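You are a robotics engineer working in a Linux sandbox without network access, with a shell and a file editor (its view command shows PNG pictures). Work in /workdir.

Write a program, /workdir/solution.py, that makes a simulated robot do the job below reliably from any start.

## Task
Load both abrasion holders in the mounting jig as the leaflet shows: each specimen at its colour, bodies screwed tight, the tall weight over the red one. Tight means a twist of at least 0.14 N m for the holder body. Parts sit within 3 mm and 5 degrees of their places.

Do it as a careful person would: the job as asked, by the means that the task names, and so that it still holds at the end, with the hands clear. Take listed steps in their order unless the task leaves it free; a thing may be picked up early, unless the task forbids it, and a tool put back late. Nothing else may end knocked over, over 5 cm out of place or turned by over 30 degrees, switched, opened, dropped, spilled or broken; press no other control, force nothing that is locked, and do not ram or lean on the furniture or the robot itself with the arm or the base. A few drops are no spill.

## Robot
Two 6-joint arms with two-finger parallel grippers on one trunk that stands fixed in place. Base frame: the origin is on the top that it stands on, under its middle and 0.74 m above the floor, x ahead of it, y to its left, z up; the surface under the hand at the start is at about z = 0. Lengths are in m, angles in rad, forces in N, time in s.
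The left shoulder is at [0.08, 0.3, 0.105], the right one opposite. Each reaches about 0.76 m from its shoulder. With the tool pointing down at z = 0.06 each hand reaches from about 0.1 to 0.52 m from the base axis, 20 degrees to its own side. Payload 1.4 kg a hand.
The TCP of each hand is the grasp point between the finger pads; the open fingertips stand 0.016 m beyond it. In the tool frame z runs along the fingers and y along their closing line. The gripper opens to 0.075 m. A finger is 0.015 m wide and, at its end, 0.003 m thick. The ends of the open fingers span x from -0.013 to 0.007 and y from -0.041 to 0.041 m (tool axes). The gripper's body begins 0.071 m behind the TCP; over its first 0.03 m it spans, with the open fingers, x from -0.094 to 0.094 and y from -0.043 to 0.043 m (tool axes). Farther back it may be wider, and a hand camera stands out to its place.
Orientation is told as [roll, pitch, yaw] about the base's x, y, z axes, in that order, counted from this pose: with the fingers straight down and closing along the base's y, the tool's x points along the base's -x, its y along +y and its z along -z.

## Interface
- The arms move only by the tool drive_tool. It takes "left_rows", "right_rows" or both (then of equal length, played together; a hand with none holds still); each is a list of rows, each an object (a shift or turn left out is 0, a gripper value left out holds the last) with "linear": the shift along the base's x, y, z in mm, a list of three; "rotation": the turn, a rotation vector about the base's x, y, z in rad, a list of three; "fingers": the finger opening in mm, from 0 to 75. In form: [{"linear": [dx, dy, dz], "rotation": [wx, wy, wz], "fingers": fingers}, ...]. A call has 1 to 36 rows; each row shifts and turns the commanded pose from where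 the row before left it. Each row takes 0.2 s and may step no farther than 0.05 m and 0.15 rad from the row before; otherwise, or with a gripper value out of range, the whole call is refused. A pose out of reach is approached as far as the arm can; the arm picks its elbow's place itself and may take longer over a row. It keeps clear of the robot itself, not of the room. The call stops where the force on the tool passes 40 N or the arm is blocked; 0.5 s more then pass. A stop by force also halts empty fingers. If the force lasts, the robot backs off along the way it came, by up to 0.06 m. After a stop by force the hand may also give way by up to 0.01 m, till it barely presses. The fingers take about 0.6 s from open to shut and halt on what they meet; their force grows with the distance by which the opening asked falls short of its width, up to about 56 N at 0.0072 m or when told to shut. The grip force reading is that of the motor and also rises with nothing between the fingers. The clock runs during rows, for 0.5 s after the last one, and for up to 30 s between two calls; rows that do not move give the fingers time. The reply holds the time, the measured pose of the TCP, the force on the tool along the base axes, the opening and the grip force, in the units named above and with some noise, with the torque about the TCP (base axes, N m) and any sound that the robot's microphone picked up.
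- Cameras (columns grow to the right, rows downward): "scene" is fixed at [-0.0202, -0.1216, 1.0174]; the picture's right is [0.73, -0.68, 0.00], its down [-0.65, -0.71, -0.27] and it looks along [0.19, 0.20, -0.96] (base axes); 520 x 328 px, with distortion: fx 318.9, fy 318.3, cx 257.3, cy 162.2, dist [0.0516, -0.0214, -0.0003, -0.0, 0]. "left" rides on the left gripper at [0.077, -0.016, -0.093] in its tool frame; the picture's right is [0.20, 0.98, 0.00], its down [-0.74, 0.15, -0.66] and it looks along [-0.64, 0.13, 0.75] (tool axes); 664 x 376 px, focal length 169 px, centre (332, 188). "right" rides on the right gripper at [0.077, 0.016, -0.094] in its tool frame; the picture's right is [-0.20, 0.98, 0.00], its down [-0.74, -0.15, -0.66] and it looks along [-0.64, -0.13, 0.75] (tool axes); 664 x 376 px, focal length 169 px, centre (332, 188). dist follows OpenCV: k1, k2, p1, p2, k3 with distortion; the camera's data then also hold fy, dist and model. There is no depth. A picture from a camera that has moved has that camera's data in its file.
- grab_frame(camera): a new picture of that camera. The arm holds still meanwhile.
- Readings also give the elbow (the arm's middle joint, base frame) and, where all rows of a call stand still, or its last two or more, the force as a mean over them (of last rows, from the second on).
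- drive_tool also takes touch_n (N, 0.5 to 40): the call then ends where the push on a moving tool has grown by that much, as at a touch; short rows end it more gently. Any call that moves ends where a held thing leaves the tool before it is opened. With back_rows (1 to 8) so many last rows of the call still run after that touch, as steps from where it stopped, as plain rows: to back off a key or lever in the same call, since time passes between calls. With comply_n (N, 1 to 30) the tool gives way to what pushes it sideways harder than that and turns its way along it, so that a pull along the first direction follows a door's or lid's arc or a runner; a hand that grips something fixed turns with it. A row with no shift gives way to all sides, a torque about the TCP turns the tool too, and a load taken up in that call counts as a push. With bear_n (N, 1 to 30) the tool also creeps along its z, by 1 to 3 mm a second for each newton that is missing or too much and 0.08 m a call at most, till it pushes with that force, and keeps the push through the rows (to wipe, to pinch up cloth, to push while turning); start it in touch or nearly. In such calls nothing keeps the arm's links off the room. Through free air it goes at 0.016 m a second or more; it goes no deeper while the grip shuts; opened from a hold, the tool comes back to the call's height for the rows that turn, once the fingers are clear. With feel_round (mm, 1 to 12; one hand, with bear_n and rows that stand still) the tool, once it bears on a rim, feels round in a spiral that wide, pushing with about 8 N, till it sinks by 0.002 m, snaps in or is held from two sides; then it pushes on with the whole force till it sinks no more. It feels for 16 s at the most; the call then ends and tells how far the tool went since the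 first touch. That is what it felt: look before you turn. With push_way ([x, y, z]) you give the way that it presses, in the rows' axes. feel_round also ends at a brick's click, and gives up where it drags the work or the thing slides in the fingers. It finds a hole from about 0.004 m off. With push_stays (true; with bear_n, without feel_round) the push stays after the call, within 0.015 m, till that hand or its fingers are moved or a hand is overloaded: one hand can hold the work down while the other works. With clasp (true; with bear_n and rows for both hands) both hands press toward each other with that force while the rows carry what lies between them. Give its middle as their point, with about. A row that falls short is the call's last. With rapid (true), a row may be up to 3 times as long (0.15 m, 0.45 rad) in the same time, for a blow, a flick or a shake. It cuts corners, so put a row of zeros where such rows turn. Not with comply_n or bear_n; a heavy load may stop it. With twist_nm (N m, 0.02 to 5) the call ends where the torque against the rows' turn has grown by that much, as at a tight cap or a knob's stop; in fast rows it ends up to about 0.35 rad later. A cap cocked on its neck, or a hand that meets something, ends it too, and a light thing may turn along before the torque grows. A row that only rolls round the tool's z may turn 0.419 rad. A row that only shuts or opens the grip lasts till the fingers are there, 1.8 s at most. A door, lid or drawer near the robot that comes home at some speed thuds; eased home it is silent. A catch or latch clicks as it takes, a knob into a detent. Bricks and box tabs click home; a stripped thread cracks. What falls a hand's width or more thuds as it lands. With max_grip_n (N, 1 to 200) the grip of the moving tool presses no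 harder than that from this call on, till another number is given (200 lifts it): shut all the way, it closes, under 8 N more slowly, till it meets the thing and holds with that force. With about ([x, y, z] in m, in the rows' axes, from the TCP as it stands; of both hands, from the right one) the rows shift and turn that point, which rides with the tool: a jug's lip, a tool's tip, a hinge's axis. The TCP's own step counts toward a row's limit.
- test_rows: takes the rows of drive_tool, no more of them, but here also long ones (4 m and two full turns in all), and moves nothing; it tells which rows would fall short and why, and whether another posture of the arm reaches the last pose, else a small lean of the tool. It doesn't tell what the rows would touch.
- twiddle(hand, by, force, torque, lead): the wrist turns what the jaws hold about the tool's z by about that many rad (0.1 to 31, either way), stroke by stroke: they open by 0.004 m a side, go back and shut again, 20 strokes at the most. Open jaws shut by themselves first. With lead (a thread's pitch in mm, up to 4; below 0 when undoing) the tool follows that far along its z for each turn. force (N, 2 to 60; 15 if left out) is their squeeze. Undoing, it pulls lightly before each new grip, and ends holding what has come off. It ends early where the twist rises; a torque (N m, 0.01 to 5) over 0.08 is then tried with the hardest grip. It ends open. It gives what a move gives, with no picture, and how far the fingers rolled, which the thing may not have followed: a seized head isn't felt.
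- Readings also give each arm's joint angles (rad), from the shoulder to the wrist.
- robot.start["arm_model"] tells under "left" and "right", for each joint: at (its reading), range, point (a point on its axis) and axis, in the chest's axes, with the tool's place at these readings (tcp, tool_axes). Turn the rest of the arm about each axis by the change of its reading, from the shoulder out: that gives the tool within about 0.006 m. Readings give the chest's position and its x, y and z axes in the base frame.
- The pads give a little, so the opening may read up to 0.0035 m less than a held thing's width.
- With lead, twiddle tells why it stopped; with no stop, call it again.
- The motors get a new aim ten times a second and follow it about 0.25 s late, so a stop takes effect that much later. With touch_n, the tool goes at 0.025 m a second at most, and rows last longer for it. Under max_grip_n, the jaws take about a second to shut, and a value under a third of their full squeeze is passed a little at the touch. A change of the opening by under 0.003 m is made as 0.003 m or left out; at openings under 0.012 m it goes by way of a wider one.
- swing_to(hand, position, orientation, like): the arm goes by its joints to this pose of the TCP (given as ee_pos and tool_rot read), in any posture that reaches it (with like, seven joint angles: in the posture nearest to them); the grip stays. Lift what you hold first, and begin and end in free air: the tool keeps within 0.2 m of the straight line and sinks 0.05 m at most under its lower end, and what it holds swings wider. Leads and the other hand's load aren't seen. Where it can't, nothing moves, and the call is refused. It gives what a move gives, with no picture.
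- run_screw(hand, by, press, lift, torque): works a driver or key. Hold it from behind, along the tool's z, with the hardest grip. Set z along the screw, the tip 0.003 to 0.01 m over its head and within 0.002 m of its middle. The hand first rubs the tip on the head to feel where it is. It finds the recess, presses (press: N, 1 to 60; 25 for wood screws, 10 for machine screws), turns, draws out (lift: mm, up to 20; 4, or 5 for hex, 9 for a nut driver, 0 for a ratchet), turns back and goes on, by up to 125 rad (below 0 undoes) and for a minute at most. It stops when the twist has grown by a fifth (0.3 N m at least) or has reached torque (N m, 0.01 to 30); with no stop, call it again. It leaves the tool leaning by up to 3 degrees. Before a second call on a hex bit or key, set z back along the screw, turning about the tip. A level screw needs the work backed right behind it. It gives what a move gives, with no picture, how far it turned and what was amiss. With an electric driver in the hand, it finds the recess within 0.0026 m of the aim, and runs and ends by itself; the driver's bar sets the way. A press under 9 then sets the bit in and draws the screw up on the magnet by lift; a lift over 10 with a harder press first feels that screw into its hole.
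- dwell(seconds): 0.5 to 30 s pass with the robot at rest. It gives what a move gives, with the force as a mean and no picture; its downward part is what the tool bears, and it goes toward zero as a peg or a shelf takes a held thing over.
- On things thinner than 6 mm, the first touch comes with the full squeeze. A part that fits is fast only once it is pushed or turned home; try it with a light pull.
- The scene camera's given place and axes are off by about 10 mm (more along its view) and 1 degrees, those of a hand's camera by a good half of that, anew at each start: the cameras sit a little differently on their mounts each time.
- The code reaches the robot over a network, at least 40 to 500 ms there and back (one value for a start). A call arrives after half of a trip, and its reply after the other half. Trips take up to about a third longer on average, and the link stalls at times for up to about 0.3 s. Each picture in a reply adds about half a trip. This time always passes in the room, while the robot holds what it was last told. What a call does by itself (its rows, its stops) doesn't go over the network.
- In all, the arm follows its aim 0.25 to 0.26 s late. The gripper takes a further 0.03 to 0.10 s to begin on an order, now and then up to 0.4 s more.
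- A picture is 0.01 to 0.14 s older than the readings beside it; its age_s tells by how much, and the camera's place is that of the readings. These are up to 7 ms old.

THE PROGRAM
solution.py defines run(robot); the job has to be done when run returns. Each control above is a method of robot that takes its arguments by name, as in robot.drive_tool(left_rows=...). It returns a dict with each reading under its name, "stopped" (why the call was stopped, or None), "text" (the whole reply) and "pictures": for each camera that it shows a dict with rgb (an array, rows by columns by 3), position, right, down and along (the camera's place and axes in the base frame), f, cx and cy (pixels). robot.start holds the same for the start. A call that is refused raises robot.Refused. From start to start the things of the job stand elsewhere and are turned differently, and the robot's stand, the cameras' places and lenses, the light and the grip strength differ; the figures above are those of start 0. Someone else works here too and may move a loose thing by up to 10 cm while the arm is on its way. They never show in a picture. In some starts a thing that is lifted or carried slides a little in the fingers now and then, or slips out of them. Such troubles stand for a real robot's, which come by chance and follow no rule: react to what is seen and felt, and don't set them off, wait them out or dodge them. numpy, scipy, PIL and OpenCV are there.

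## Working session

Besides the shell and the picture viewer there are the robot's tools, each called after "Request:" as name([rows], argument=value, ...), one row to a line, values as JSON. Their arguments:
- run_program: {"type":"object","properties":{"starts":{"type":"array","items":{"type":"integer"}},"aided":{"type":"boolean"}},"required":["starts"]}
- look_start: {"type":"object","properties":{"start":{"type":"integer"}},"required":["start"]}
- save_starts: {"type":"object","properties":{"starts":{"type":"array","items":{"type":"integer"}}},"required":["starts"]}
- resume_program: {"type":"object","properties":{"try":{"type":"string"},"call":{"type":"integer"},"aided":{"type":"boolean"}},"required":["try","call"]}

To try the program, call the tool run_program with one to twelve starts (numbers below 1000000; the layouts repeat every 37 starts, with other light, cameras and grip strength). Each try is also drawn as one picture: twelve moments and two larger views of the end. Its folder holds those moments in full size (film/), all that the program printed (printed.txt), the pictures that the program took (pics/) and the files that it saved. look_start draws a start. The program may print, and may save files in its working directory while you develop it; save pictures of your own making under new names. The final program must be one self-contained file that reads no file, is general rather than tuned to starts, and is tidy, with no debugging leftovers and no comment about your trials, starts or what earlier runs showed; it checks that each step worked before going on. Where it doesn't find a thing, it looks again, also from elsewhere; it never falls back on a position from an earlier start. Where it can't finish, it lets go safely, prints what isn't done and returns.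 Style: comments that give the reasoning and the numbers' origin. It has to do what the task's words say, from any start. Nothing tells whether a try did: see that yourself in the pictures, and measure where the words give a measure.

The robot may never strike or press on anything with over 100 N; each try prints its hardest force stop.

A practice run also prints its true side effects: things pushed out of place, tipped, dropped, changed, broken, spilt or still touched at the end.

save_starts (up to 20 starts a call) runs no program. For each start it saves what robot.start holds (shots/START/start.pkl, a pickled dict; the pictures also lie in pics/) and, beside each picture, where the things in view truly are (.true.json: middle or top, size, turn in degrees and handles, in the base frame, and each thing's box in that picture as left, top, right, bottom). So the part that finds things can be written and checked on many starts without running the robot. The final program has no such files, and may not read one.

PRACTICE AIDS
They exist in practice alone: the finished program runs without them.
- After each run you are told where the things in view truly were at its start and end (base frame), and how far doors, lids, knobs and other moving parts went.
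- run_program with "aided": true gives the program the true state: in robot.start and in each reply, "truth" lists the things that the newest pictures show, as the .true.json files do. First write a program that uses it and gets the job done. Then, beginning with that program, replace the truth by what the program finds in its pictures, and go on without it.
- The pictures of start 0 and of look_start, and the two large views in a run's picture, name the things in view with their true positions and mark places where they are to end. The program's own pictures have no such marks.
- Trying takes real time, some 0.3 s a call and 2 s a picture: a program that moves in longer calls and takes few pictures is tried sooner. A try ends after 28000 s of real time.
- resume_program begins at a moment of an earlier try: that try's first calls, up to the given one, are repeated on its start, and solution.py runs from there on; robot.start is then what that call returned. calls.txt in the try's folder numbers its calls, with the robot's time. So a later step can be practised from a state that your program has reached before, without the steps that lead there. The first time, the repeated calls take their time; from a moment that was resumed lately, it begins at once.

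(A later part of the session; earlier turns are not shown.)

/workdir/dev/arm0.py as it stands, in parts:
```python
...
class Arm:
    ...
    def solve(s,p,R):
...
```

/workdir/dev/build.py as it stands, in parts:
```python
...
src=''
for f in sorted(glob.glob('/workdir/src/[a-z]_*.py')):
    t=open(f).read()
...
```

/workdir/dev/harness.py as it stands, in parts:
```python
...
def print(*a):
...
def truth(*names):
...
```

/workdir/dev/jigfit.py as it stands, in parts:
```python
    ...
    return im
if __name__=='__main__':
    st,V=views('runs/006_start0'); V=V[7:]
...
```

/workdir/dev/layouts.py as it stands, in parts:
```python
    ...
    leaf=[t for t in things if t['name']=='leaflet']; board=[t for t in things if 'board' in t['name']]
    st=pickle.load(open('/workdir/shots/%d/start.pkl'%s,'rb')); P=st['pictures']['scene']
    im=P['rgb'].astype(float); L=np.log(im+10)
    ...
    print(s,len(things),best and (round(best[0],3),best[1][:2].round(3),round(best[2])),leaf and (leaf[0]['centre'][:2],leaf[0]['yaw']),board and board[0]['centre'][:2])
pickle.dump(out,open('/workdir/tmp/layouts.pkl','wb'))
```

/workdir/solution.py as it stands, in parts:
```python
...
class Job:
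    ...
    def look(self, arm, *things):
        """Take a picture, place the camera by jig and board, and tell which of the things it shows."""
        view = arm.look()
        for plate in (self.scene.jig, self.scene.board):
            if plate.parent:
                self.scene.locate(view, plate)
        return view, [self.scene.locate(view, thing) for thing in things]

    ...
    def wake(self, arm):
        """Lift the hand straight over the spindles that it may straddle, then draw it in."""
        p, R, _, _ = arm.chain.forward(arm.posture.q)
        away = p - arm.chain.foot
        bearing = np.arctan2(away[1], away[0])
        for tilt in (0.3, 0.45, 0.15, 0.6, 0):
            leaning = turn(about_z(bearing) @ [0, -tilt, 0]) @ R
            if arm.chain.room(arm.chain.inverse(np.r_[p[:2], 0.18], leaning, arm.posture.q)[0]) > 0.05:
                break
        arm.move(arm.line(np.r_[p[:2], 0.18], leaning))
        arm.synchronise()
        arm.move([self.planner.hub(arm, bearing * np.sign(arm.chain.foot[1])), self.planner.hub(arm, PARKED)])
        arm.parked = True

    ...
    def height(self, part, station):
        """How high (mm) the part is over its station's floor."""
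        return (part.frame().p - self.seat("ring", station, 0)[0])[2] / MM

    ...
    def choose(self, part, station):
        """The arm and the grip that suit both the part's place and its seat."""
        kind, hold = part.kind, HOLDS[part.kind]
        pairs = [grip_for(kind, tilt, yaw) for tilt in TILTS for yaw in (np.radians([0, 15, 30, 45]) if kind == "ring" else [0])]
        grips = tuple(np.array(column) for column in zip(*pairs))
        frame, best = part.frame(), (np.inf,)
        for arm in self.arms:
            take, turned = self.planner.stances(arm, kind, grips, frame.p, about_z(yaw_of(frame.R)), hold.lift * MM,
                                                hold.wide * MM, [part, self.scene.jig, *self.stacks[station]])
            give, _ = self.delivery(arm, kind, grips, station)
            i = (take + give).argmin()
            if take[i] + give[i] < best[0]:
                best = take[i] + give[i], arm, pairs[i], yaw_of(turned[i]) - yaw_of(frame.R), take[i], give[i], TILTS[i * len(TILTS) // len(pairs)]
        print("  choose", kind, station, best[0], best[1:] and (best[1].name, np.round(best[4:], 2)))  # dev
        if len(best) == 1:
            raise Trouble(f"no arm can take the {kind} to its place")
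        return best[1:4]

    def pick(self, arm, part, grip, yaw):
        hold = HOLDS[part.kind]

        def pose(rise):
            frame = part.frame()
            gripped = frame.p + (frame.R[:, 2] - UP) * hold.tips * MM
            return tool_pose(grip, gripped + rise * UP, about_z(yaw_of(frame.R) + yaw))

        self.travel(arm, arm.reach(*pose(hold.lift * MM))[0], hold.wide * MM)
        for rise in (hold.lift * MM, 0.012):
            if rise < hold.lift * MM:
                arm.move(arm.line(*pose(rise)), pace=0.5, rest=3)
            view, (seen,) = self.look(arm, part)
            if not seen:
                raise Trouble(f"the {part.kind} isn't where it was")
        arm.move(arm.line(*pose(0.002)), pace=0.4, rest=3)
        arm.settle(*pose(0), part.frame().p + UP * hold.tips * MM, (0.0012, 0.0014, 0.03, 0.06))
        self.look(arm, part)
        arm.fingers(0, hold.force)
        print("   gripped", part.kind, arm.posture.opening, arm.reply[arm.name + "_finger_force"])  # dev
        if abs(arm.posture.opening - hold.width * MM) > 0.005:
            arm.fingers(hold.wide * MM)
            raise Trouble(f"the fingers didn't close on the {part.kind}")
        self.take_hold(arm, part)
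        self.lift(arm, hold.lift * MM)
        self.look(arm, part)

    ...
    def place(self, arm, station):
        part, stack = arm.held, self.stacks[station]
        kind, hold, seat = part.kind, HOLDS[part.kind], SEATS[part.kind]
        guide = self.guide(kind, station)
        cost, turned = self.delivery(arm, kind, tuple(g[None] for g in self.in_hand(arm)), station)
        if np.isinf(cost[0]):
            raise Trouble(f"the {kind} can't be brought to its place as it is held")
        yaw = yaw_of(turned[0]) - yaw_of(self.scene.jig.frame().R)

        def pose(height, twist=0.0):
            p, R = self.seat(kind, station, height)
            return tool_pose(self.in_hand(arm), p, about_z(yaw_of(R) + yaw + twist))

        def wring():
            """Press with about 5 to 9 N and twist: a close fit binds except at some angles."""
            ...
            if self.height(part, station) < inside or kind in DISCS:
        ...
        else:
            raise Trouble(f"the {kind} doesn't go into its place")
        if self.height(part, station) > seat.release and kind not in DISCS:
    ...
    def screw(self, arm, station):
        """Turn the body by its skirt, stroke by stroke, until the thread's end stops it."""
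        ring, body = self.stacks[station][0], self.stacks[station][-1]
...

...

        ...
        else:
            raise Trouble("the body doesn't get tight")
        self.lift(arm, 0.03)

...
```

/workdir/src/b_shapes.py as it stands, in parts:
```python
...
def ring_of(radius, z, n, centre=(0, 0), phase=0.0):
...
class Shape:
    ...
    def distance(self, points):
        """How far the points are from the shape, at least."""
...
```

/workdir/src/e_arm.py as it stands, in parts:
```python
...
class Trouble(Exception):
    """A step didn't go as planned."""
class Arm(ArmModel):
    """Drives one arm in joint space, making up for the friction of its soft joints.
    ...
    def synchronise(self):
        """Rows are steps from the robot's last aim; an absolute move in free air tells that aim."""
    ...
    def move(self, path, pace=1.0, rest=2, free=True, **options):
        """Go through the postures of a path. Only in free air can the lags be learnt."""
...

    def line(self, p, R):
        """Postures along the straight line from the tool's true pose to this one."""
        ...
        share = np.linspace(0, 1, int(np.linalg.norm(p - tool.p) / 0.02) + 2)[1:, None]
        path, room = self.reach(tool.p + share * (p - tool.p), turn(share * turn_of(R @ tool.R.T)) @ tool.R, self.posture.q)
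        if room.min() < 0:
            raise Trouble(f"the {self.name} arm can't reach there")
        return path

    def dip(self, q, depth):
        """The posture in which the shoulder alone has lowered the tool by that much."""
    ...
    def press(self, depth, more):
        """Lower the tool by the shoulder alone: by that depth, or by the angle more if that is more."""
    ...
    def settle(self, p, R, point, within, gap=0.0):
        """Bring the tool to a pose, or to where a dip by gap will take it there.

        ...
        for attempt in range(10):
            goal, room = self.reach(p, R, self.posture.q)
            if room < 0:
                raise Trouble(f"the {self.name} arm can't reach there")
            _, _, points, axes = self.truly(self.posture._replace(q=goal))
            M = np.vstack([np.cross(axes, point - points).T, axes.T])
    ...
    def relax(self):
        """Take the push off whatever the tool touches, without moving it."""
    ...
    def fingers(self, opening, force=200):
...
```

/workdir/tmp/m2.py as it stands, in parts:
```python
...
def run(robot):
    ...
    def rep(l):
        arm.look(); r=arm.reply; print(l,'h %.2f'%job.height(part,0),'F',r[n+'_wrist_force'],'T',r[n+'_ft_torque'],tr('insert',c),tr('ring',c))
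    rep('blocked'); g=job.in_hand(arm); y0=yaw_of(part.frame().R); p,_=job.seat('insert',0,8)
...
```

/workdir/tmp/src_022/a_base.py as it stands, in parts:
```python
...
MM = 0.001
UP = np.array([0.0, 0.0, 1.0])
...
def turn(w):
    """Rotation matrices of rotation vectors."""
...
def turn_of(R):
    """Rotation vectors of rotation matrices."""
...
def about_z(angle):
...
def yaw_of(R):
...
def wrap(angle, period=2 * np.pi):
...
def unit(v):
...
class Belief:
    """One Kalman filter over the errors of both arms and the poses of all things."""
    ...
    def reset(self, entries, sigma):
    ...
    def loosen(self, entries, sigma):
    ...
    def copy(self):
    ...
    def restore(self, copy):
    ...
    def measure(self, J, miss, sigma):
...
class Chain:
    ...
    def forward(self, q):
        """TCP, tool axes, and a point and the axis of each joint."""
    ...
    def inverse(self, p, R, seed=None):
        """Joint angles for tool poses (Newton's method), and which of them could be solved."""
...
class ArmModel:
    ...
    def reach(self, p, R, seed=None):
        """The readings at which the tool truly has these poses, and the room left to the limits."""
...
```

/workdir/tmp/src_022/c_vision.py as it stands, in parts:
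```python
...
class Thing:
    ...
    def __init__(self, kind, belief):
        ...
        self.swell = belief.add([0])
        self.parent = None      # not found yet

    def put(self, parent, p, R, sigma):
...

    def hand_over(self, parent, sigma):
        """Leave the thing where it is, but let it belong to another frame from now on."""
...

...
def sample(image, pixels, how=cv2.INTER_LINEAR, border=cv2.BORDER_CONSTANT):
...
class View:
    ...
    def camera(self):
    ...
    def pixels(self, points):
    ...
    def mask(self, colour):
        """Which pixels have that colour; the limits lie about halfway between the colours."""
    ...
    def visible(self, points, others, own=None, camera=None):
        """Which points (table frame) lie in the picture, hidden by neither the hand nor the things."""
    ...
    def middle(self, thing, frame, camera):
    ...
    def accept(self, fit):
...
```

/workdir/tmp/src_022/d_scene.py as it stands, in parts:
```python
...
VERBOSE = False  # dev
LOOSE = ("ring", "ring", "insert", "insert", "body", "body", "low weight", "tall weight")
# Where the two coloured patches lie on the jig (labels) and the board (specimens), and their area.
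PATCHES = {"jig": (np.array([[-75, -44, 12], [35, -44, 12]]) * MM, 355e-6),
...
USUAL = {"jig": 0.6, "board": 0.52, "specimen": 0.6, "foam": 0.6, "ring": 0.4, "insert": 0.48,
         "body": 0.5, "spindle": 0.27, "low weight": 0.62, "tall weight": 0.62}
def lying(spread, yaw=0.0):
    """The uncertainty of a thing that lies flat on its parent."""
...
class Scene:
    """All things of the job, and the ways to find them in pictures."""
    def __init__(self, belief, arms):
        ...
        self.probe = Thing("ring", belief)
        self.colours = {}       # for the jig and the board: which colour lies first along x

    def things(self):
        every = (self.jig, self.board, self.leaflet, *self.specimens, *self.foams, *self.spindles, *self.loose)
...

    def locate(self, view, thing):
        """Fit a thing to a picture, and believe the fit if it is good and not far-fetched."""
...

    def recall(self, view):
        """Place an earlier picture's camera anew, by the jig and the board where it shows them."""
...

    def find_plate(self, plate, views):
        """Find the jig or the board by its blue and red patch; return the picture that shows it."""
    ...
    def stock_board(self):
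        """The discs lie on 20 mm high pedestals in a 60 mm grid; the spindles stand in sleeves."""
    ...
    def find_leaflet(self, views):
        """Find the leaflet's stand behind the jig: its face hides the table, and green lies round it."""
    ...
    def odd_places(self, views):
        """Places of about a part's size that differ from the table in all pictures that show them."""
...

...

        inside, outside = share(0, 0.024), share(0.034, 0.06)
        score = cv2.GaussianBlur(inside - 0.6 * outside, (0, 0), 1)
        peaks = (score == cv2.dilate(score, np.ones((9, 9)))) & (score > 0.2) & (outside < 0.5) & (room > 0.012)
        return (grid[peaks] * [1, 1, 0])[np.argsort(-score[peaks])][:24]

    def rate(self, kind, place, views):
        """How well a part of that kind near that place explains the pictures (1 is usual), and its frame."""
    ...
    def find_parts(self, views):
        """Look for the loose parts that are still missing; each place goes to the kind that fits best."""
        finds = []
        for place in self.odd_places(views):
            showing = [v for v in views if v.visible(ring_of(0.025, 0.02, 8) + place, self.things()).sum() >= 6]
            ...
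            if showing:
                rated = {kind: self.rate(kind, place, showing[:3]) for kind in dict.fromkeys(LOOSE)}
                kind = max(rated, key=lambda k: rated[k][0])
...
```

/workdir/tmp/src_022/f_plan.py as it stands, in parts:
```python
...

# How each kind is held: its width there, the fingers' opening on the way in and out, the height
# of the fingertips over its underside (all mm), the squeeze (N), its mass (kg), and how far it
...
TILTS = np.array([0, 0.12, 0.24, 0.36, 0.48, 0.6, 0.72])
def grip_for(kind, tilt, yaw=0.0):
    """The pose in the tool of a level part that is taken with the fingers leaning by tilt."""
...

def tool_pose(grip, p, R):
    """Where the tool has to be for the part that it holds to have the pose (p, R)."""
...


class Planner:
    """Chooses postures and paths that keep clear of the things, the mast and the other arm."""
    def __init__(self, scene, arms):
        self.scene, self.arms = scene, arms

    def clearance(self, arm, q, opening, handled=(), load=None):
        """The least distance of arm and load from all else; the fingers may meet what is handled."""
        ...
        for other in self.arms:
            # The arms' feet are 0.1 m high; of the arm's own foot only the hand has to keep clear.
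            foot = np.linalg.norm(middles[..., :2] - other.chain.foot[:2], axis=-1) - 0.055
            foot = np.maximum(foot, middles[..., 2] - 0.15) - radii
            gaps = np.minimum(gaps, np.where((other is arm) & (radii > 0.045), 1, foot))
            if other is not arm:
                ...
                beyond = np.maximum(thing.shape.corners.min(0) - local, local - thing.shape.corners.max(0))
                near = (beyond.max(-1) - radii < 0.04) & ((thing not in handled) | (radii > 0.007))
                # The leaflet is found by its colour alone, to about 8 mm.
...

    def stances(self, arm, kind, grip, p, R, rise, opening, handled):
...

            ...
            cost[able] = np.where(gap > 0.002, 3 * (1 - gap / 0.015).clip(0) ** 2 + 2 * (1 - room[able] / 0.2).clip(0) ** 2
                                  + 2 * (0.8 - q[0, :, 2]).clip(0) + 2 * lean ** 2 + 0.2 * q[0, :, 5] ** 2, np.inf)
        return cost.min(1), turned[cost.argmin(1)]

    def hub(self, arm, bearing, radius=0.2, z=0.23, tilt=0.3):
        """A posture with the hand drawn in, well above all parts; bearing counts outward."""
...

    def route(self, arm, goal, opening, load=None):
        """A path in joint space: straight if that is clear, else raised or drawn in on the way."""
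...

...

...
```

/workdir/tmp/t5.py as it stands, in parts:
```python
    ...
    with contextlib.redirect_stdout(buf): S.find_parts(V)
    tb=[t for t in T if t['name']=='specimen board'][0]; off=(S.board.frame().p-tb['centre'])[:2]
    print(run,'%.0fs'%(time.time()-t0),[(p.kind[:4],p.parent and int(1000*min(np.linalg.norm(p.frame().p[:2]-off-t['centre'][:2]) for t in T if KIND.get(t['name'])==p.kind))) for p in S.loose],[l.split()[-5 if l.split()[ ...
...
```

```bash
cd /workdir && python - <<'E'
p='src/d_scene.py'; s=open(p).read()
s=s.replace('''        self.colours = {}       # for the jig and the board: which colour lies first along x
''','''        self.colours = {}       # for the jig and the board: which colour lies first along x
        self.bare = np.zeros((0, 3))    # places that have been seen to be bare table
''')
a=s.index('    def locate('); b=s.index('    def recall(')
s=s[:a]+'''    def doubts(self, view, thing):
        """What may have changed unnoticed, ever more of it: entries of the belief, and by how much."""
        hexagonal = thing.kind == "ring"
        if thing is self.jig:                   # it is screwed down, so the arm has flexed
            return [(view.arm.drift, 4 * view.arm.DRIFT)]
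        if thing is self.board:                 # pushed, or moved by someone
            return [(thing.entries, lying(0.005, 0.05)), (thing.entries, lying(0.06, 0.25))]
        if thing.parent in self.arms:           # slid or swung between the pads
            return [(thing.entries, [0.003, 0.0005, 0.003, 0.02, 0.1, 0.15 * hexagonal]),
                    (thing.entries, [0.008, 0.0005, 0.008, 0.02, 0.35, 0.15 * hexagonal])]
        if thing.parent is self.belief:
            return [(thing.entries, lying(0.008, 0.25 * hexagonal))]
        if thing.kind == "spindle":             # it leans by up to 4 degrees in its sleeve
            return [(thing.entries, [0.001, 0.001, 0, 0.04, 0.04, 0])]
        return [(thing.entries, lying(0.002, 0.05 * hexagonal))]

    def locate(self, view, thing):
        """Fit a thing to a picture; tell whether it was seen, or None if too little of it is in view.

        The belief is only loosened where that explains the picture clearly better.
        """
        enough = 90 if thing in (self.jig, self.board) else 25
        fit, before = view.fit(thing, self.things()), self.belief.copy()
        if fit.points < enough:
            return None
        rating, chosen = fit.quality / USUAL[thing.kind] * (fit.shift < 6), before
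        if VERBOSE: print("      fit", thing.kind, "%.2f %d %.1f" % (rating, fit.points, fit.shift))  # dev
        for level, (entries, sigma) in enumerate(self.doubts(view, thing)):
            if rating < (1.1, 0.62)[level]:
                self.belief.loosen(entries, sigma)
                wide = view.fit(thing, self.things())
                if wide.quality / USUAL[thing.kind] > max(rating + 0.15, 0.75) and wide.points >= enough:
                    fit, rating, chosen = wide, wide.quality / USUAL[thing.kind], self.belief.copy()
                    print("      WIDE", level, thing.kind, "%.2f %d %.1f" % (rating, fit.points, fit.shift))  # dev
                self.belief.restore(before)
        if rating > 0.62:
            self.belief.restore(chosen)
            view.accept(fit)
        return bool(rating > 0.62)

    def share(self, view, colour, place, radius):
        """The share of a level patch that has that colour, or None if it is mostly hidden."""
        points = np.vstack([ring_of(radius * k, 0, 12) for k in (0.5, 1)]) + place
        points = points[view.visible(points, [t for t in self.things() if np.linalg.norm((t.frame().p - place)[:2]) > 0.01])]
        return sample(view.mask(colour), view.pixels(points)[None]).mean() if len(points) >= 16 else None

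    def forget_gone(self, view):
        """Forget the parts near the camera in whose place the bare table shows; tell whether any."""
        gone = []
        for part in self.loose:
            if part.parent is self.belief and np.linalg.norm(part.frame().p - view.camera().p) < 0.35:
                odd = self.share(view, "odd", part.frame().p + 0.004 * UP, 0.018)
                if odd is not None and odd < 0.25 and not self.locate(view, part):
                    gone.append(part)
        for part in gone:
            part.forget()
        return gone

'''+s[b:]
s=s.replace('''        inside, outside = share(0, 0.024), share(0.034, 0.06)
''','''        inside, outside = share(0, 0.024), share(0.034, 0.06)
        bare = (cv2.erode(known, np.ones((17, 17))) > 0) & (share(0, 0.045) < 0.08)
        self.bare = np.unique(np.vstack([self.bare, grid[::10, ::10][bare[::10, ::10]] * [1, 1, 0]]), axis=0)
''')
s=s.replace('''                rated = {kind: self.rate(kind, place, showing[:3]) for kind in dict.fromkeys(LOOSE)}''','''                rated = {kind: self.rate(kind, place, showing[:3]) for kind in kinds}''')
s=s.replace('''        finds = []
        for place in self.odd_places(views):''','''        finds, kinds = [], dict.fromkeys(part.kind for part in self.loose if not part.parent)
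        for place in self.odd_places(views) if kinds else ():''')
open(p,'w').write(s)

p='src/c_vision.py'; s=open(p).read()
s=s.replace('''        self.parent = None      # not found yet
''','''        self.parent, self.last_place = None, np.array([0.3, 0, 0])      # not found yet
''')
s=s.replace('''    def hand_over(self''','''    def forget(self):
        self.parent, self.last_place = None, self.frame().p * [1, 1, 0]

    def hand_over(self''')
open(p,'w').write(s)

p='src/e_arm.py'; s=open(p).read()
s=s.replace('''    def line(self, p, R):''','''    def solve(self, p, R, seed=None):
        """The postures for these true poses of the tool."""
        q, room = self.reach(p, R, seed)
        if room.min() < 0:
            raise Trouble(f"the {self.name} arm can't reach there")
        return q

    def line(self, p, R):''')
s=s.replace('''        path, room = self.reach(tool.p + share * (p - tool.p), turn(share * turn_of(R @ tool.R.T)) @ tool.R, self.posture.q)
        if room.min() < 0:
            raise Trouble(f"the {self.name} arm can't reach there")
        return path
''','''        return self.solve(tool.p + share * (p - tool.p), turn(share * turn_of(R @ tool.R.T)) @ tool.R, self.posture.q)
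''')
s=s.replace('''            goal, room = self.reach(p, R, self.posture.q)
            if room < 0:
                raise Trouble(f"the {self.name} arm can't reach there")
''','''            goal = self.solve(p, R, self.posture.q)
''')
open(p,'w').write(s)

p='src/f_plan.py'; s=open(p).read()
a=s.index('# How each kind is held'); b=s.index('TILTS =')
s=s[:a]+'''# How each kind is held: the opening that is read then, the opening on the way in and out, the
# height of the fingertips over its underside (all mm), the squeeze (N), its mass (kg), and how
# far it is lifted straight up (mm).
Hold = namedtuple("Hold", "width wide narrow tips force mass lift")
HOLDS = {
    "ring": Hold(46, 64, 56, 10, 200, 0.05, 30),            # by its collar, or else its hexagon
    "specimen": Hold(36.5, 50, 46, -3, 2, 0, 25),           # by its rim, which stands free; gently
    "foam": Hold(34.5, 50, 46, -2.5, 2, 0, 25),
    "insert": Hold(13.6, 32, 24, 8.5, 200, 0.05, 30),       # by its stem
    "body": Hold(22.8, 42, 36, 31, 200, 0.1, 35),           # by its neck
    "spindle": Hold(16.5, 32, 28, 39, 200, 0.05, 35),       # by its collar
    "low weight": Hold(53.6, 72, 68, 5, 200, 0.33, 35),
    "tall weight": Hold(53.6, 72, 68, 9, 200, 0.52, 40),
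    "skirt": Hold(54.3, 70, 70, 4, 40, 0, 25),              # the body again, for turning it
    "tamp": Hold(0, 0, 0, 0, 20, 0, 25),                    # shut fingers, for pressing a disc flat
}
'''+s[b:]
s=s.replace('''def tool_pose(grip''','''def grips_for(kind, tilts=TILTS):
    """The grips to choose from. A ring's flats face the pads, so a grip that is too low can't turn it."""
    pairs = [grip_for(kind, tilt, np.pi / 6 * (kind == "ring")) for tilt in tilts]
    return tuple(np.array(column) for column in zip(*pairs))


def tool_pose(grip''')
s=s.replace('''        self.scene, self.arms = scene, arms
''','''        self.scene, self.arms = scene, arms
        self.shunned = []       # postures in which the present step has failed
''')
s=s.replace('''            # The arms' feet are 0.1 m high; of the arm's own foot only the hand has to keep clear.
            foot = np.linalg.norm(middles[..., :2] - other.chain.foot[:2], axis=-1) - 0.055
            foot = np.maximum(foot, middles[..., 2] - 0.15) - radii
''','''            # Foot and shoulder, with the robot's own margin; of the arm's own, only the hand keeps clear.
            foot = np.linalg.norm(middles[..., :2] - other.chain.foot[:2], axis=-1) - 0.075
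            foot = np.maximum(foot, middles[..., 2] - 0.17) - radii
''')
s=s.replace('''                near = (beyond.max(-1) - radii < 0.04) & ((thing not in handled) | (radii > 0.007))''','''                near = (beyond.max(-1) - radii < 0.04) & ((thing not in handled) | (radii > 0.0065))''')
s=s.replace('''                                  + 2 * (0.8 - q[0, :, 2]).clip(0) + 2 * lean ** 2 + 0.2 * q[0, :, 5] ** 2, np.inf)
''','''                                  + 2 * (0.8 - q[0, :, 2]).clip(0) + 2 * lean ** 2 + 0.2 * q[0, :, 5] ** 2, np.inf)
            for posture in self.shunned:
                cost[able] += 2 * (posture.arm is arm) * (np.abs(q - posture.q).max(-1).min(0) < 0.3)
''')
s=s.replace('''    def route(self''','''    def viewpoints(self, arm, place):
        """Postures spread over the arm's reach, those first from which it sees the place best."""
        hubs = np.array([(bearing, *rest) for bearing in np.arange(-1.75, 1.6, 0.25)
                         for rest in ((0.17, 0.17, 0), (0.2, 0.23, 0.3), (0.29, 0.19, 0.4), (0.38, 0.18, 0.55))])
        q = np.array([self.hub(arm, *hub) for hub in hubs])
        q = q[(arm.chain.room(q) > 0.03) & (self.clearance(arm, q, 0.075) > 0.02)]
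        # The camera's view is free of the fingers up to a little beyond the point under them.
        under = arm.chain.forward(q)[0] * [1, 1, 0]
        spread = []
        for posture in q[np.argsort(np.linalg.norm(under + 0.04 * unit(under - arm.chain.foot) - place * [1, 1, 0], axis=1))]:
            if all(np.abs(posture - other).max() > 0.33 for other in spread):
                spread.append(posture)
        return spread

    def route(self''')
open(p,'w').write(s)
E
cat > src/g_job.py <<'E'
from f_plan import *  # dev


# ---------------------------------------------------------------------------- looking about

# Bearing, radius, height and tilt of the first pictures. The hand stays drawn in, which is safe
# before anything is known, and the different openings show the camera where the fingers are.
SURVEY = ((1.1, 0.2, 0.23, 0.3), (0.45, 0.2, 0.23, 0.3), (-0.15, 0.2, 0.23, 0.3), (-0.65, 0.2, 0.23, 0.3),
          (-1.1, 0.2, 0.23, 0.3), (-1.1, 0.17, 0.16, 0), (-0.35, 0.17, 0.16, 0), (0.5, 0.17, 0.16, 0))
SURVEY_OPENINGS = (75, 50, 25, 25, 50, 25, 25, 75)
PARKED = 0.9    # the bearing of an arm that waits: outward, clear of the other arm's work


class Lookout:
    """Moves the arms about, one at a time, and keeps the scene up to date."""

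    def __init__(self, robot):
        self.belief = Belief()
        self.arms = [Arm(robot, name, self.belief) for name in ("left", "right")]
        self.scene = Scene(self.belief, self.arms)
        self.planner = Planner(self.scene, self.arms)

    def travel(self, arm, goal, opening=None):
        for other in self.arms:
            if other is not arm:
                self.park(other)
        load = arm.held.shape.corners[::3] @ arm.held.R.T + arm.held.p if arm.held else None
        path = self.planner.route(arm, goal, max(arm.posture.opening, opening or 0), load)
        arm.parked = False
        arm.move(path, rest=4, fingers=opening)

    def park(self, arm):
        if not arm.parked:
            arm.move(self.planner.route(arm, self.planner.hub(arm, PARKED), arm.posture.opening))
            arm.parked = True

    def lift(self, arm, rise):
        """Raise the hand straight up, or by the shoulder where the wrist's range doesn't allow that."""
        tool = arm.frame()
        try:
            path = arm.line(tool.p + rise * UP, tool.R)
        except Trouble:
            path = [arm.dip(arm.posture.q, -rise)]
        arm.move(path, pace=0.5, rest=3)

    def look(self, arm, *things):
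        """Take a picture, place the camera by jig and board, and tell which of the things it shows."""
        view = arm.look()
        for plate in (self.scene.jig, self.scene.board):
            if plate.parent:
                self.scene.locate(view, plate)
        return view, [self.scene.locate(view, thing) for thing in things]

    def wake(self, arm):
        """Lift the hand straight over the spindles that it may straddle, then draw it in."""
        p, R, _, _ = arm.chain.forward(arm.posture.q)
        away = p - arm.chain.foot
        bearing = np.arctan2(away[1], away[0])
        for tilt in (0.3, 0.45, 0.15, 0.6, 0):
            leaning = turn(about_z(bearing) @ [0, -tilt, 0]) @ R
            if arm.chain.room(arm.chain.inverse(np.r_[p[:2], 0.18], leaning, arm.posture.q)[0]) > 0.05:
                break
        arm.move(arm.line(np.r_[p[:2], 0.18], leaning))
        arm.synchronise()
        arm.move([self.planner.hub(arm, bearing * np.sign(arm.chain.foot[1])), self.planner.hub(arm, PARKED)])
        arm.parked = True

    def sweep(self, arm, turned):
        views = []
        for (bearing, *rest), opening in zip(SURVEY, SURVEY_OPENINGS):
            arm.move([self.planner.hub(arm, bearing + turned, *rest)], rest=4, fingers=opening * MM)
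            views.append(arm.look())
            for finger in views[-1].hand[:2]:
                fit = views[-1].fit(finger)
                if fit.quality > 0.4:       # right fits give 0.5 to 0.8
                    views[-1].accept(fit)
        arm.move([self.planner.hub(arm, PARKED)])
        return views

    def calibrate(self, views):
        """Learn an arm's errors from the jig, outward from the picture that shows it best."""
        first = self.scene.find_plate(self.scene.jig, views)
        for view in sorted(views, key=lambda view: np.abs(view.posture.q - first.posture.q).sum()) if first else ():
            self.scene.recall(view)
        return bool(first)

    def survey(self):
        scene, views, known = self.scene, {arm: [] for arm in self.arms}, {}
        for arm in self.arms:
            self.wake(arm)
        for turned in (0, 0.25, -0.2):
            for arm in self.arms:
                views[arm] += self.sweep(arm, turned)
                known[arm] = known.get(arm) or self.calibrate(views[arm])
            sure = [view for arm in self.arms if known[arm] for view in views[arm]]
            if sure and scene.find_plate(scene.board, sure):
                break
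        else:
            raise Trouble("the jig and the specimens' board aren't found")
        scene.stock_board()
        scene.find_leaflet(sure)
        # Now the hands may reach out. Close pictures of the jig tell how the stretched arms sag.
        for arm in self.arms:
            for count, q in enumerate(self.planner.viewpoints(arm, scene.jig.frame().p)[:6]):
                if count < 2 or not known[arm]:
                    self.travel(arm, q, 0.075)
                    views[arm].append(self.look(arm)[0] if known[arm] else arm.look())
                    known[arm] = known[arm] or self.calibrate(views[arm])
            if not known[arm]:
                raise Trouble(f"the {arm.name} camera doesn't find the jig")
        every = [view for arm in self.arms for view in views[arm]]
        for view in every:
            scene.recall(view)
        scene.find_leaflet(every)
        scene.find_parts(every)
        for arm in self.arms:
            self.belief.reset(arm.drift, arm.DRIFT)

    def seek(self, part):
        """Look for a missing part: first round the place where it was, then everywhere."""
        arms = sorted(self.arms, key=lambda arm: np.linalg.norm(part.last_place - arm.chain.foot))
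        stops = [self.planner.viewpoints(arm, part.last_place) for arm in arms]
        for first, last in ((0, 3), (3, 7), (7, 14)):
            for arm, postures in zip(arms, stops):
                views = []
                for q in postures[first:last]:
                    self.travel(arm, q, 0.075)
                    views.append(self.look(arm)[0])
                    self.scene.forget_gone(views[-1])
                self.scene.find_parts(views)
                if part.parent:
                    return
        raise Trouble(f"the {part.kind} isn't found")


# ---------------------------------------------------------------------------- the job

# Where each kind belongs, in mm over the pocket's floor: the height of its underside when it is
# home, when it meets what guides it, and when it may be let go; and how well (mm) it is aimed.
# Discs are dropped in from over the ring's rim, on which the fingertips come to stand.
Seat = namedtuple("Seat", "home rim release aim")
SEATS = {
    "ring": Seat(0, 5, 2.5, 0.7),
    "specimen": Seat(2, 19, 20.5, 0.6),
    "foam": Seat(4, 18.5, 20, 0.6),
    "insert": Seat(6.5, 16, 9.5, 0.5),
    "body": Seat(11.4, 16, 13, 0.5),
    "spindle": Seat(35, 56.4, 39, 0.6),
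    "low weight": Seat(89, 130, 92, 0.8),
    "tall weight": Seat(89, 130, 92, 0.8),
}
POCKETS = np.array([[-55, 8, 12], [55, 8, 12]]) * MM
DISCS = ("specimen", "foam")
STANDING = ("ring", "insert", "body", "low weight", "tall weight")     # can be set down on the table
# Where to aim (mm off the axis) after each miss; the holes are about 1 mm wider than the parts.
SECOND_AIMS = ((0, 0), (0, 0), (1.2, 0), (-1.2, 0), (0, 1.2), (0, -1.2))
# The shoulder's pushes (rad) beyond its friction: the last one makes about 7 N at mid reach.
PUSHES = (0.006, 0.016, 0.028)
# The twist (N m, as read) that tells the thread's end. Friction reads as about 0.1, so this is
# well over the 0.14 that is asked for. The thread is two turns long.
TIGHT = 0.5


class Job(Lookout):
    """Builds the two holders, part by part."""

    def __init__(self, robot):
        super().__init__(robot)
        self.stacks = [[], []]      # what has been put at each of the jig's two stations
        self.turned = [0.0, 0.0]    # how far each body has been screwed on

    # ------------------------------------------------------------------------ places

    def guide(self, kind, station):
        """What a part of that kind goes into or over."""
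        stack = self.stacks[station]
        return self.scene.jig if kind == "ring" else stack[{"spindle": 4, "low weight": 5, "tall weight": 5}.get(kind, 0)]

    def seat(self, kind, station, height):
        """The point at a height in mm on the axis of what guides that kind to its place."""
        jig, guide = self.scene.jig.frame(), self.guide(kind, station).frame()
        floor = jig.p + jig.R @ POCKETS[station]
        if kind == "ring":
            return floor + height * MM * UP
        return guide.p + guide.R[:, 2] * (floor[2] + height * MM - guide.p[2])

    def height(self, part, station):
        """How high (mm) the part is over its station's floor."""
        return (part.frame().p - self.seat("ring", station, 0))[2] / MM

    def in_hand(self, arm):
        tool, own = arm.frame(), arm.held.frame()
        return (own.p - tool.p) @ tool.R, tool.R.T @ own.R

    # ------------------------------------------------------------------------ choosing

    def delivery(self, arm, kind, grips, station):
        seat = SEATS[kind]
        low = min(seat.rim, seat.release) - 2
        return self.planner.stances(arm, kind, grips, self.seat(kind, station, low), self.scene.jig.frame().R,
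                                    (seat.rim + 15 - low) * MM, HOLDS[kind].narrow * MM, [self.scene.jig, *self.stacks[station]])

    def free_spots(self, arm, kind, grips):
        """Places on the table where a part could be set down, with the stances there."""
        spots = self.scene.bare[np.linalg.norm(self.scene.bare - [0.3, 0, 0], axis=1) < 0.3]
        for thing in self.scene.things():
            if thing.parent not in self.arms:
                frame = thing.frame()
                spots = spots[thing.shape.distance((spots + 0.005 * UP - frame.p) @ frame.R) > 0.055]
        hold = HOLDS[kind]
        return spots, [self.planner.stances(arm, kind, grips, spot, np.eye(3), hold.lift * MM, hold.wide * MM, []) for spot in spots]

    def choose(self, part, station):
        """The arm, grip and yaw for taking the part, and where to set it down if no grip suits both ends."""
        kind, hold, frame, grips = part.kind, HOLDS[part.kind], part.frame(), grips_for(part.kind)
        takes = [self.planner.stances(arm, kind, grips, frame.p, about_z(yaw_of(frame.R)), hold.lift * MM, hold.wide * MM,
                                      [part, self.scene.jig, *self.stacks[station]]) for arm in self.arms]
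        take = np.array([cost for cost, _ in takes])
        give = np.array([self.delivery(arm, kind, grips, station)[0] for arm in self.arms])
        total, spot = take + give, None
        if total.min() > 4 and kind in STANDING:
            (spots, left), (_, right) = (self.free_spots(arm, kind, grips) for arm in self.arms)
            for place, *stances in zip(spots, left, right):
                there = np.array([cost for cost, _ in stances])
                relayed = take + there + (there + give).min() + 1.5
                if relayed.min() < total.min():
                    total, spot = relayed, place
        if np.isinf(total.min()):
            raise Trouble(f"no arm can take the {kind} to its place")
        a, g = np.unravel_index(total.argmin(), total.shape)
        print("  choose", kind, station, self.arms[a].name, total.min(), "take", take[a, g], "tilt", TILTS[g], spot)  # dev
        return self.arms[a], (grips[0][g], grips[1][g]), yaw_of(takes[a][1][g]) - yaw_of(frame.R), spot

    # ------------------------------------------------------------------------ taking and letting go

    def holds(self, arm, kind):
        return abs(arm.posture.opening / MM - HOLDS[kind].width) < 4.5

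    def watch(self, arm, *others):
        """Make sure that the part is still held, and tell whether a new picture shows it."""
        if not self.holds(arm, arm.held.kind):
            raise Trouble(f"the {arm.held.kind} has slipped out of the fingers")
        return self.look(arm, arm.held, *others)[1][0]

    def pick(self, arm, part, grip, yaw):
        hold, planned = HOLDS[part.kind], part.frame().p

        def pose(rise):
            frame = part.frame()
            gripped = frame.p + (frame.R[:, 2] - UP) * hold.tips * MM
            return tool_pose(grip, gripped + rise * UP, about_z(yaw_of(frame.R) + yaw))

        def confirm():
            view, (seen,) = self.look(arm, part)
            if part in self.scene.loose and seen is False:
                part.forget()
            gone = self.scene.forget_gone(view)
            if not part.parent or gone or np.linalg.norm(part.frame().p - planned) > 0.012:
                raise Trouble("things don't lie as they did")
            return seen

        # The first look is from over the tallest loose part, in case one has been moved here.
        hover = arm.solve(*pose(hold.lift * MM))
        self.travel(arm, arm.dip(hover, min(hold.tips + hold.lift - 70, 0) * MM), hold.wide * MM)
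        sightings = [confirm()]
        for rise in (hold.lift * MM, 0.012):
            arm.move(arm.line(*pose(rise)), pace=0.5, rest=3)
            sightings.append(confirm())
        if not any(sightings):
            part.forget()
            raise Trouble(f"the {part.kind} isn't where it was")
        arm.move(arm.line(*pose(0.002)), pace=0.4, rest=3)
        for _ in range(2):
            settled = arm.settle(*pose(0), part.frame().p + UP * hold.tips * MM, (0.0012, 0.0014, 0.03, 0.06))
            confirm()
            if settled:
                break
        arm.fingers(0, hold.force)
        print("   gripped", part.kind, arm.posture.opening, arm.reply[arm.name + "_finger_force"])  # dev
        if not self.holds(arm, part.kind):
            raise Trouble(f"the fingers didn't close on the {part.kind}")
        part.hand_over(arm, [0.001, 0.0003, 0.001, 0.008, 0.02, 0.04 * (part.kind == "ring")])
        # Closing has brought the gripped place to the middle between the fingers.
        part.p[1] -= (part.p + part.R @ UP * (hold.tips + 4) * MM)[1]
        arm.held, arm.posture = part, arm.posture._replace(payload=hold.mass)
        self.lift(arm, hold.lift * MM)
        self.watch(arm)

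    def let_go(self, arm, opening):
        arm.held, arm.posture = None, arm.posture._replace(payload=0.0)
        arm.relax()
        arm.fingers(opening)

    def set_down(self, arm, spot=None):
        """Stand the held part on the table: at that spot, or wherever it is easiest."""
        part, hold = arm.held, HOLDS[arm.held.kind]
        spots, stances = self.free_spots(arm, part.kind, tuple(g[None] for g in self.in_hand(arm)))
        costs = np.array([cost[0] for cost, _ in stances]) + (0 if spot is None else 50 * np.linalg.norm(spots - spot, axis=1))
        if not np.isfinite(costs).any():
            raise Trouble(f"there is no place to set the {part.kind} down")
        spot, R = spots[costs.argmin()], stances[costs.argmin()][1][0]
        self.travel(arm, arm.solve(*tool_pose(self.in_hand(arm), spot + hold.lift * MM * UP, R)))
        self.watch(arm)
        arm.move(arm.line(*tool_pose(self.in_hand(arm), spot + 0.007 * UP, R)), pace=0.4, rest=3)
        for push in PUSHES[:2]:
            arm.press(part.frame().p[2] + 0.002, push)
        frame = part.frame()
        self.let_go(arm, hold.wide * MM)
        part.put(self.belief, frame.p * [1, 1, 0], about_z(yaw_of(frame.R)), lying(0.002, 0.1 * (part.kind == "ring")))
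        self.lift(arm, hold.lift * MM)

    def fetch(self, part, station):
        for _ in range(3):
            arm, grip, yaw, spot = self.choose(part, station)
            self.pick(arm, part, grip, yaw)
            if spot is None:
                return
            self.set_down(arm, spot)
        raise Trouble(f"the {part.kind} can't be taken so that it fits")

    # ------------------------------------------------------------------------ fitting

    def place(self, arm, station):
        """Line the held part up over its seat by sight, and lower it until it is felt to be home."""
        part, stack = arm.held, self.stacks[station]
        kind, seat, guide = part.kind, SEATS[part.kind], self.guide(part.kind, station)
        cost, turned = self.delivery(arm, kind, tuple(g[None] for g in self.in_hand(arm)), station)
        if np.isinf(cost[0]):
            raise Trouble(f"the {kind} can't be brought to its place as it is held")
        yaw, aside = yaw_of(turned[0]) - yaw_of(self.scene.jig.frame().R), np.zeros(3)
        inside = seat.release if kind in DISCS else max(seat.release, seat.rim - 4)

        def pose(height, twist=0.0):
            R = about_z(yaw_of(self.scene.jig.frame().R) + yaw + twist)
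            return tool_pose(self.in_hand(arm), self.seat(kind, station, height) + aside, R)

        def line_up():
            arm.move([arm.dip(arm.solve(*pose(seat.rim - 1), arm.posture.q), -0.009)], pace=0.4, rest=3)
            within = (seat.aim * MM, 0.003, 0.025, 0.025 if kind == "ring" else 0.2)
            sightings = []
            for _ in range(4):
                sightings.append(self.watch(arm))
                if arm.settle(*pose(seat.rim - 1), self.seat(kind, station, seat.rim - 1), within, gap=0.008):
                    break
            # The spindle's thin, mirroring shaft isn't always made out, but the pads keep it straight.
            if not any(sightings) and kind != "spindle":
                raise Trouble(f"the {kind} isn't seen between the fingers")

        def descend(goal):
            for push in PUSHES:
                if self.height(part, station) > goal:
                    arm.press((self.height(part, station) - goal + 1.5) * MM, push)
            report("dipped")  # dev

        def wring():
            """Press with 5 to 9 N and twist: a close fit binds except at some angles."""
            depth = max(self.height(part, station) - 12, seat.home - 7)
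            twists = np.array([0, 0.5, 1, 0.5, 0, -0.5, -1] if kind != "ring" else [0, 0.6, 0, -0.6, 0]) * 0.26
            arm.move(arm.solve(*pose(depth, twists), arm.posture.q), pace=0.35, rest=3, free=False)
            report("wrung")  # dev

        def off_axis():
            return np.linalg.norm(part.frame().p - self.seat(kind, station, self.height(part, station)))

        def report(label):  # dev
            print("   ", label, kind, self.height(part, station), (part.frame().p - self.seat(kind, station, self.height(part, station)))[:2] / MM, part.frame().R[:2, 2], arm.reply[arm.name + "_wrist_force"])  # dev

        self.travel(arm, arm.solve(*pose(seat.rim + 15)))
        self.watch(arm, *stack[:1], *stack[4:])
        for aim in SECOND_AIMS:
            aside = about_z(yaw_of(arm.frame().R)) @ [*aim, 0] * MM
            line_up()
            descend(inside)
            if kind not in DISCS and self.height(part, station) > inside:
                wring()
            if kind in DISCS or self.height(part, station) < inside:
                break
            # It stands on the rim, which tells its height better than the pictures did.
            own, under = part.frame(), guide.frame()
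            J = (np.r_[UP, np.cross(own.p, UP)] @ (own.J - under.J))[None]
            self.belief.measure(J, [np.clip(seat.rim - self.height(part, station), -3, 3) * MM], 0.001)
            report("blocked")  # dev
        else:
            raise Trouble(f"the {kind} doesn't go into its place")
        if kind not in DISCS:
            if self.height(part, station) > seat.release + 4 and off_axis() < 0.0065:
                arm.move(arm.line(*pose(seat.release - 2)), pace=0.25, rest=3, free=False)
                descend(seat.release)
            for _ in range(2):
                if self.height(part, station) > seat.release and off_axis() < 0.0065:
                    wring()
            if self.height(part, station) > seat.release + 1 or off_axis() > 0.0065:
                arm.move(arm.line(*pose(self.height(part, station) + 2)), pace=0.25, free=False)
                arm.move(arm.line(*pose(seat.rim + 10)), pace=0.25, free=False)
                raise Trouble(f"the {kind} doesn't go home")
        if not self.holds(arm, kind):
            raise Trouble(f"the {kind} has slipped out of the fingers")
        self.let_go(arm, HOLDS[kind].narrow * MM)
        self.assume_seated(part, station)
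        self.lift(arm, 0.01 if kind == "spindle" else 0.02)
        self.look(arm, *dict.fromkeys([stack[0]] if kind in DISCS else [stack[0], part]))
        report("placed")  # dev

    def assume_seated(self, part, station):
        guide, stack = self.guide(part.kind, station), self.stacks[station]
        under = guide.frame()
        # The ring has 1.7 mm and 7 degrees of play in its pocket; the others stand on what is under them.
        sigma = lying(0.001, 0.05) if part.kind == "ring" else [0.0005, 0.0005, 0.001, 0.005, 0.005, 0]
        part.put(guide, (self.seat(part.kind, station, SEATS[part.kind].home) - under.p) @ under.R, np.eye(3), sigma)
        stack.append(part)
        self.belief.loosen(stack[0].entries, lying(0.0005, 0.02))

    def tamp(self, disc, station):
        """Feel whether the disc lies flat in the ring; if it hangs on the rim, drag it off."""
        top, grips = SEATS[disc.kind].home + disc.shape.corners[:, 2].max() / MM, grips_for("tamp", TILTS[2:])
        stances = [self.planner.stances(arm, "tamp", grips, self.seat(disc.kind, station, top), np.eye(3), 0.025, 0.046,
                                        [self.scene.jig, *self.stacks[station]]) for arm in self.arms]
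        costs = np.array([cost + 0.7 * arm.parked for arm, (cost, _) in zip(self.arms, stances)])
        if np.isinf(costs.min()):
            raise Trouble("no arm can reach into the ring")
        a, g = np.unravel_index(costs.argmin(), costs.shape)
        arm = self.arms[a]

        def pose(height, aside=0.0):
            return tool_pose((grips[0][g], grips[1][g]), self.seat(disc.kind, station, height) + aside, stances[a][1][g])

        def tips():
            tool = arm.frame()
            return (tool.p + tool.R @ [0.0065, 0, 0.016] - self.seat("ring", station, 0))[2] / MM

        self.travel(arm, arm.solve(*pose(32)), 0.046)
        view, _ = self.look(arm)
        # The ring's bore mirrors what lies in it: the specimen's colour, until the foam covers that.
        shown = self.scene.share(view, self.scene.colours[self.scene.jig][station], self.seat(disc.kind, station, 14), 0.009)
        print("    shown", shown)  # dev
        if shown is not None and (shown > 0.5) != (disc.kind == "specimen"):
            self.stacks[station].pop().forget()
            raise Trouble(f"the {disc.kind} isn't in the ring")
        arm.fingers(0, HOLDS["tamp"].force)
        arm.settle(*pose(22), self.seat(disc.kind, station, 22), (0.002, 0.003, 0.05, 0.3))
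        arm.move(arm.line(*pose(top + 5)), pace=0.3, rest=2, free=False)
        for radius in (0.005, 0.007, 0.008, 0):
            # A disc that hangs on the rim stands at least 5 mm higher in the middle.
            for push in PUSHES[:2]:
                if tips() > top + 2.5:
                    arm.press((tips() - top + 1) * MM, push)
            print("    tamped", disc.kind, tips())  # dev
            if tips() < top + 2.5:
                break
            if not radius:
                raise Trouble(f"the {disc.kind} doesn't lie flat")
            circle = np.vstack([ring_of(radius, 0, 8), ring_of(radius, 0, 8)[:2], np.zeros(3)])
            arm.move(arm.solve(*pose(tips() - 5, circle), arm.posture.q), pace=0.2, rest=2, free=False)
        self.lift(arm, 0.028)

    def stroke(self, station):
        """The arm, its grip on the body's skirt, and the yaws between which it can turn it farthest."""
        yaws = np.arange(0, 4 * np.pi, np.pi / 24)
        at, best = self.stacks[station][-1].frame().p, (-np.inf,)
        for arm in self.arms:
            for tilt in TILTS[:5]:
                grip = grip_for("skirt", tilt)
                q, room = arm.reach(*tool_pose(grip, at, about_z(yaws)))
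                able = (room > 0.08) & (q[:, 2] > 0.5)
                able &= self.planner.clearance(arm, q, HOLDS["skirt"].wide * MM, [self.scene.jig, *self.stacks[station]]) > 0.005
                ends = np.flatnonzero(np.diff(np.r_[0, able, 0])).reshape(-1, 2) - [0, 1]
                for low, high in yaws[ends]:
                    length = min(high - low, 3.3)
                    worth = length - 3 * tilt - 0.5 * arm.parked - sum(p.arm is arm for p in self.planner.shunned)
                    if length > 0.6 and worth > best[0]:
                        best = worth, arm, grip, (low + high + length) / 2, (low + high - length) / 2
        if len(best) == 1:
            raise Trouble("no arm has room to turn the body")
        print("   stroke", best[1].name, best[0], best[3] - best[4])  # dev
        return best[1:]

    def screw(self, body, station):
        """Turn the body by its skirt, stroke by stroke, until the thread's end stops it."""
        ring, skirt = self.stacks[station][0], HOLDS["skirt"]
        arm, grip, first, last = self.stroke(station)

        def pose(yaw, rise=0.0):
            return tool_pose(grip, body.frame().p + rise * UP, about_z(yaw))

        def arc(start, end, rise=0.0):
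            return arm.solve(*pose(np.linspace(start, end, int(abs(end - start) / 0.1) + 2)[1:], rise))

        self.travel(arm, arm.solve(*pose(first, skirt.lift * MM)), skirt.wide * MM)
        self.look(arm, body)
        arm.move(arm.line(*pose(first, 0.002)), pace=0.4, rest=3)
        twists, step, limit = [], 0.3, self.turned[station] + 6 * np.pi
        while True:
            arm.settle(*pose(first), body.frame().p, (0.0015, 0.002, 0.03, 0.1))
            arm.fingers(0, skirt.force)
            if not self.holds(arm, "skirt"):
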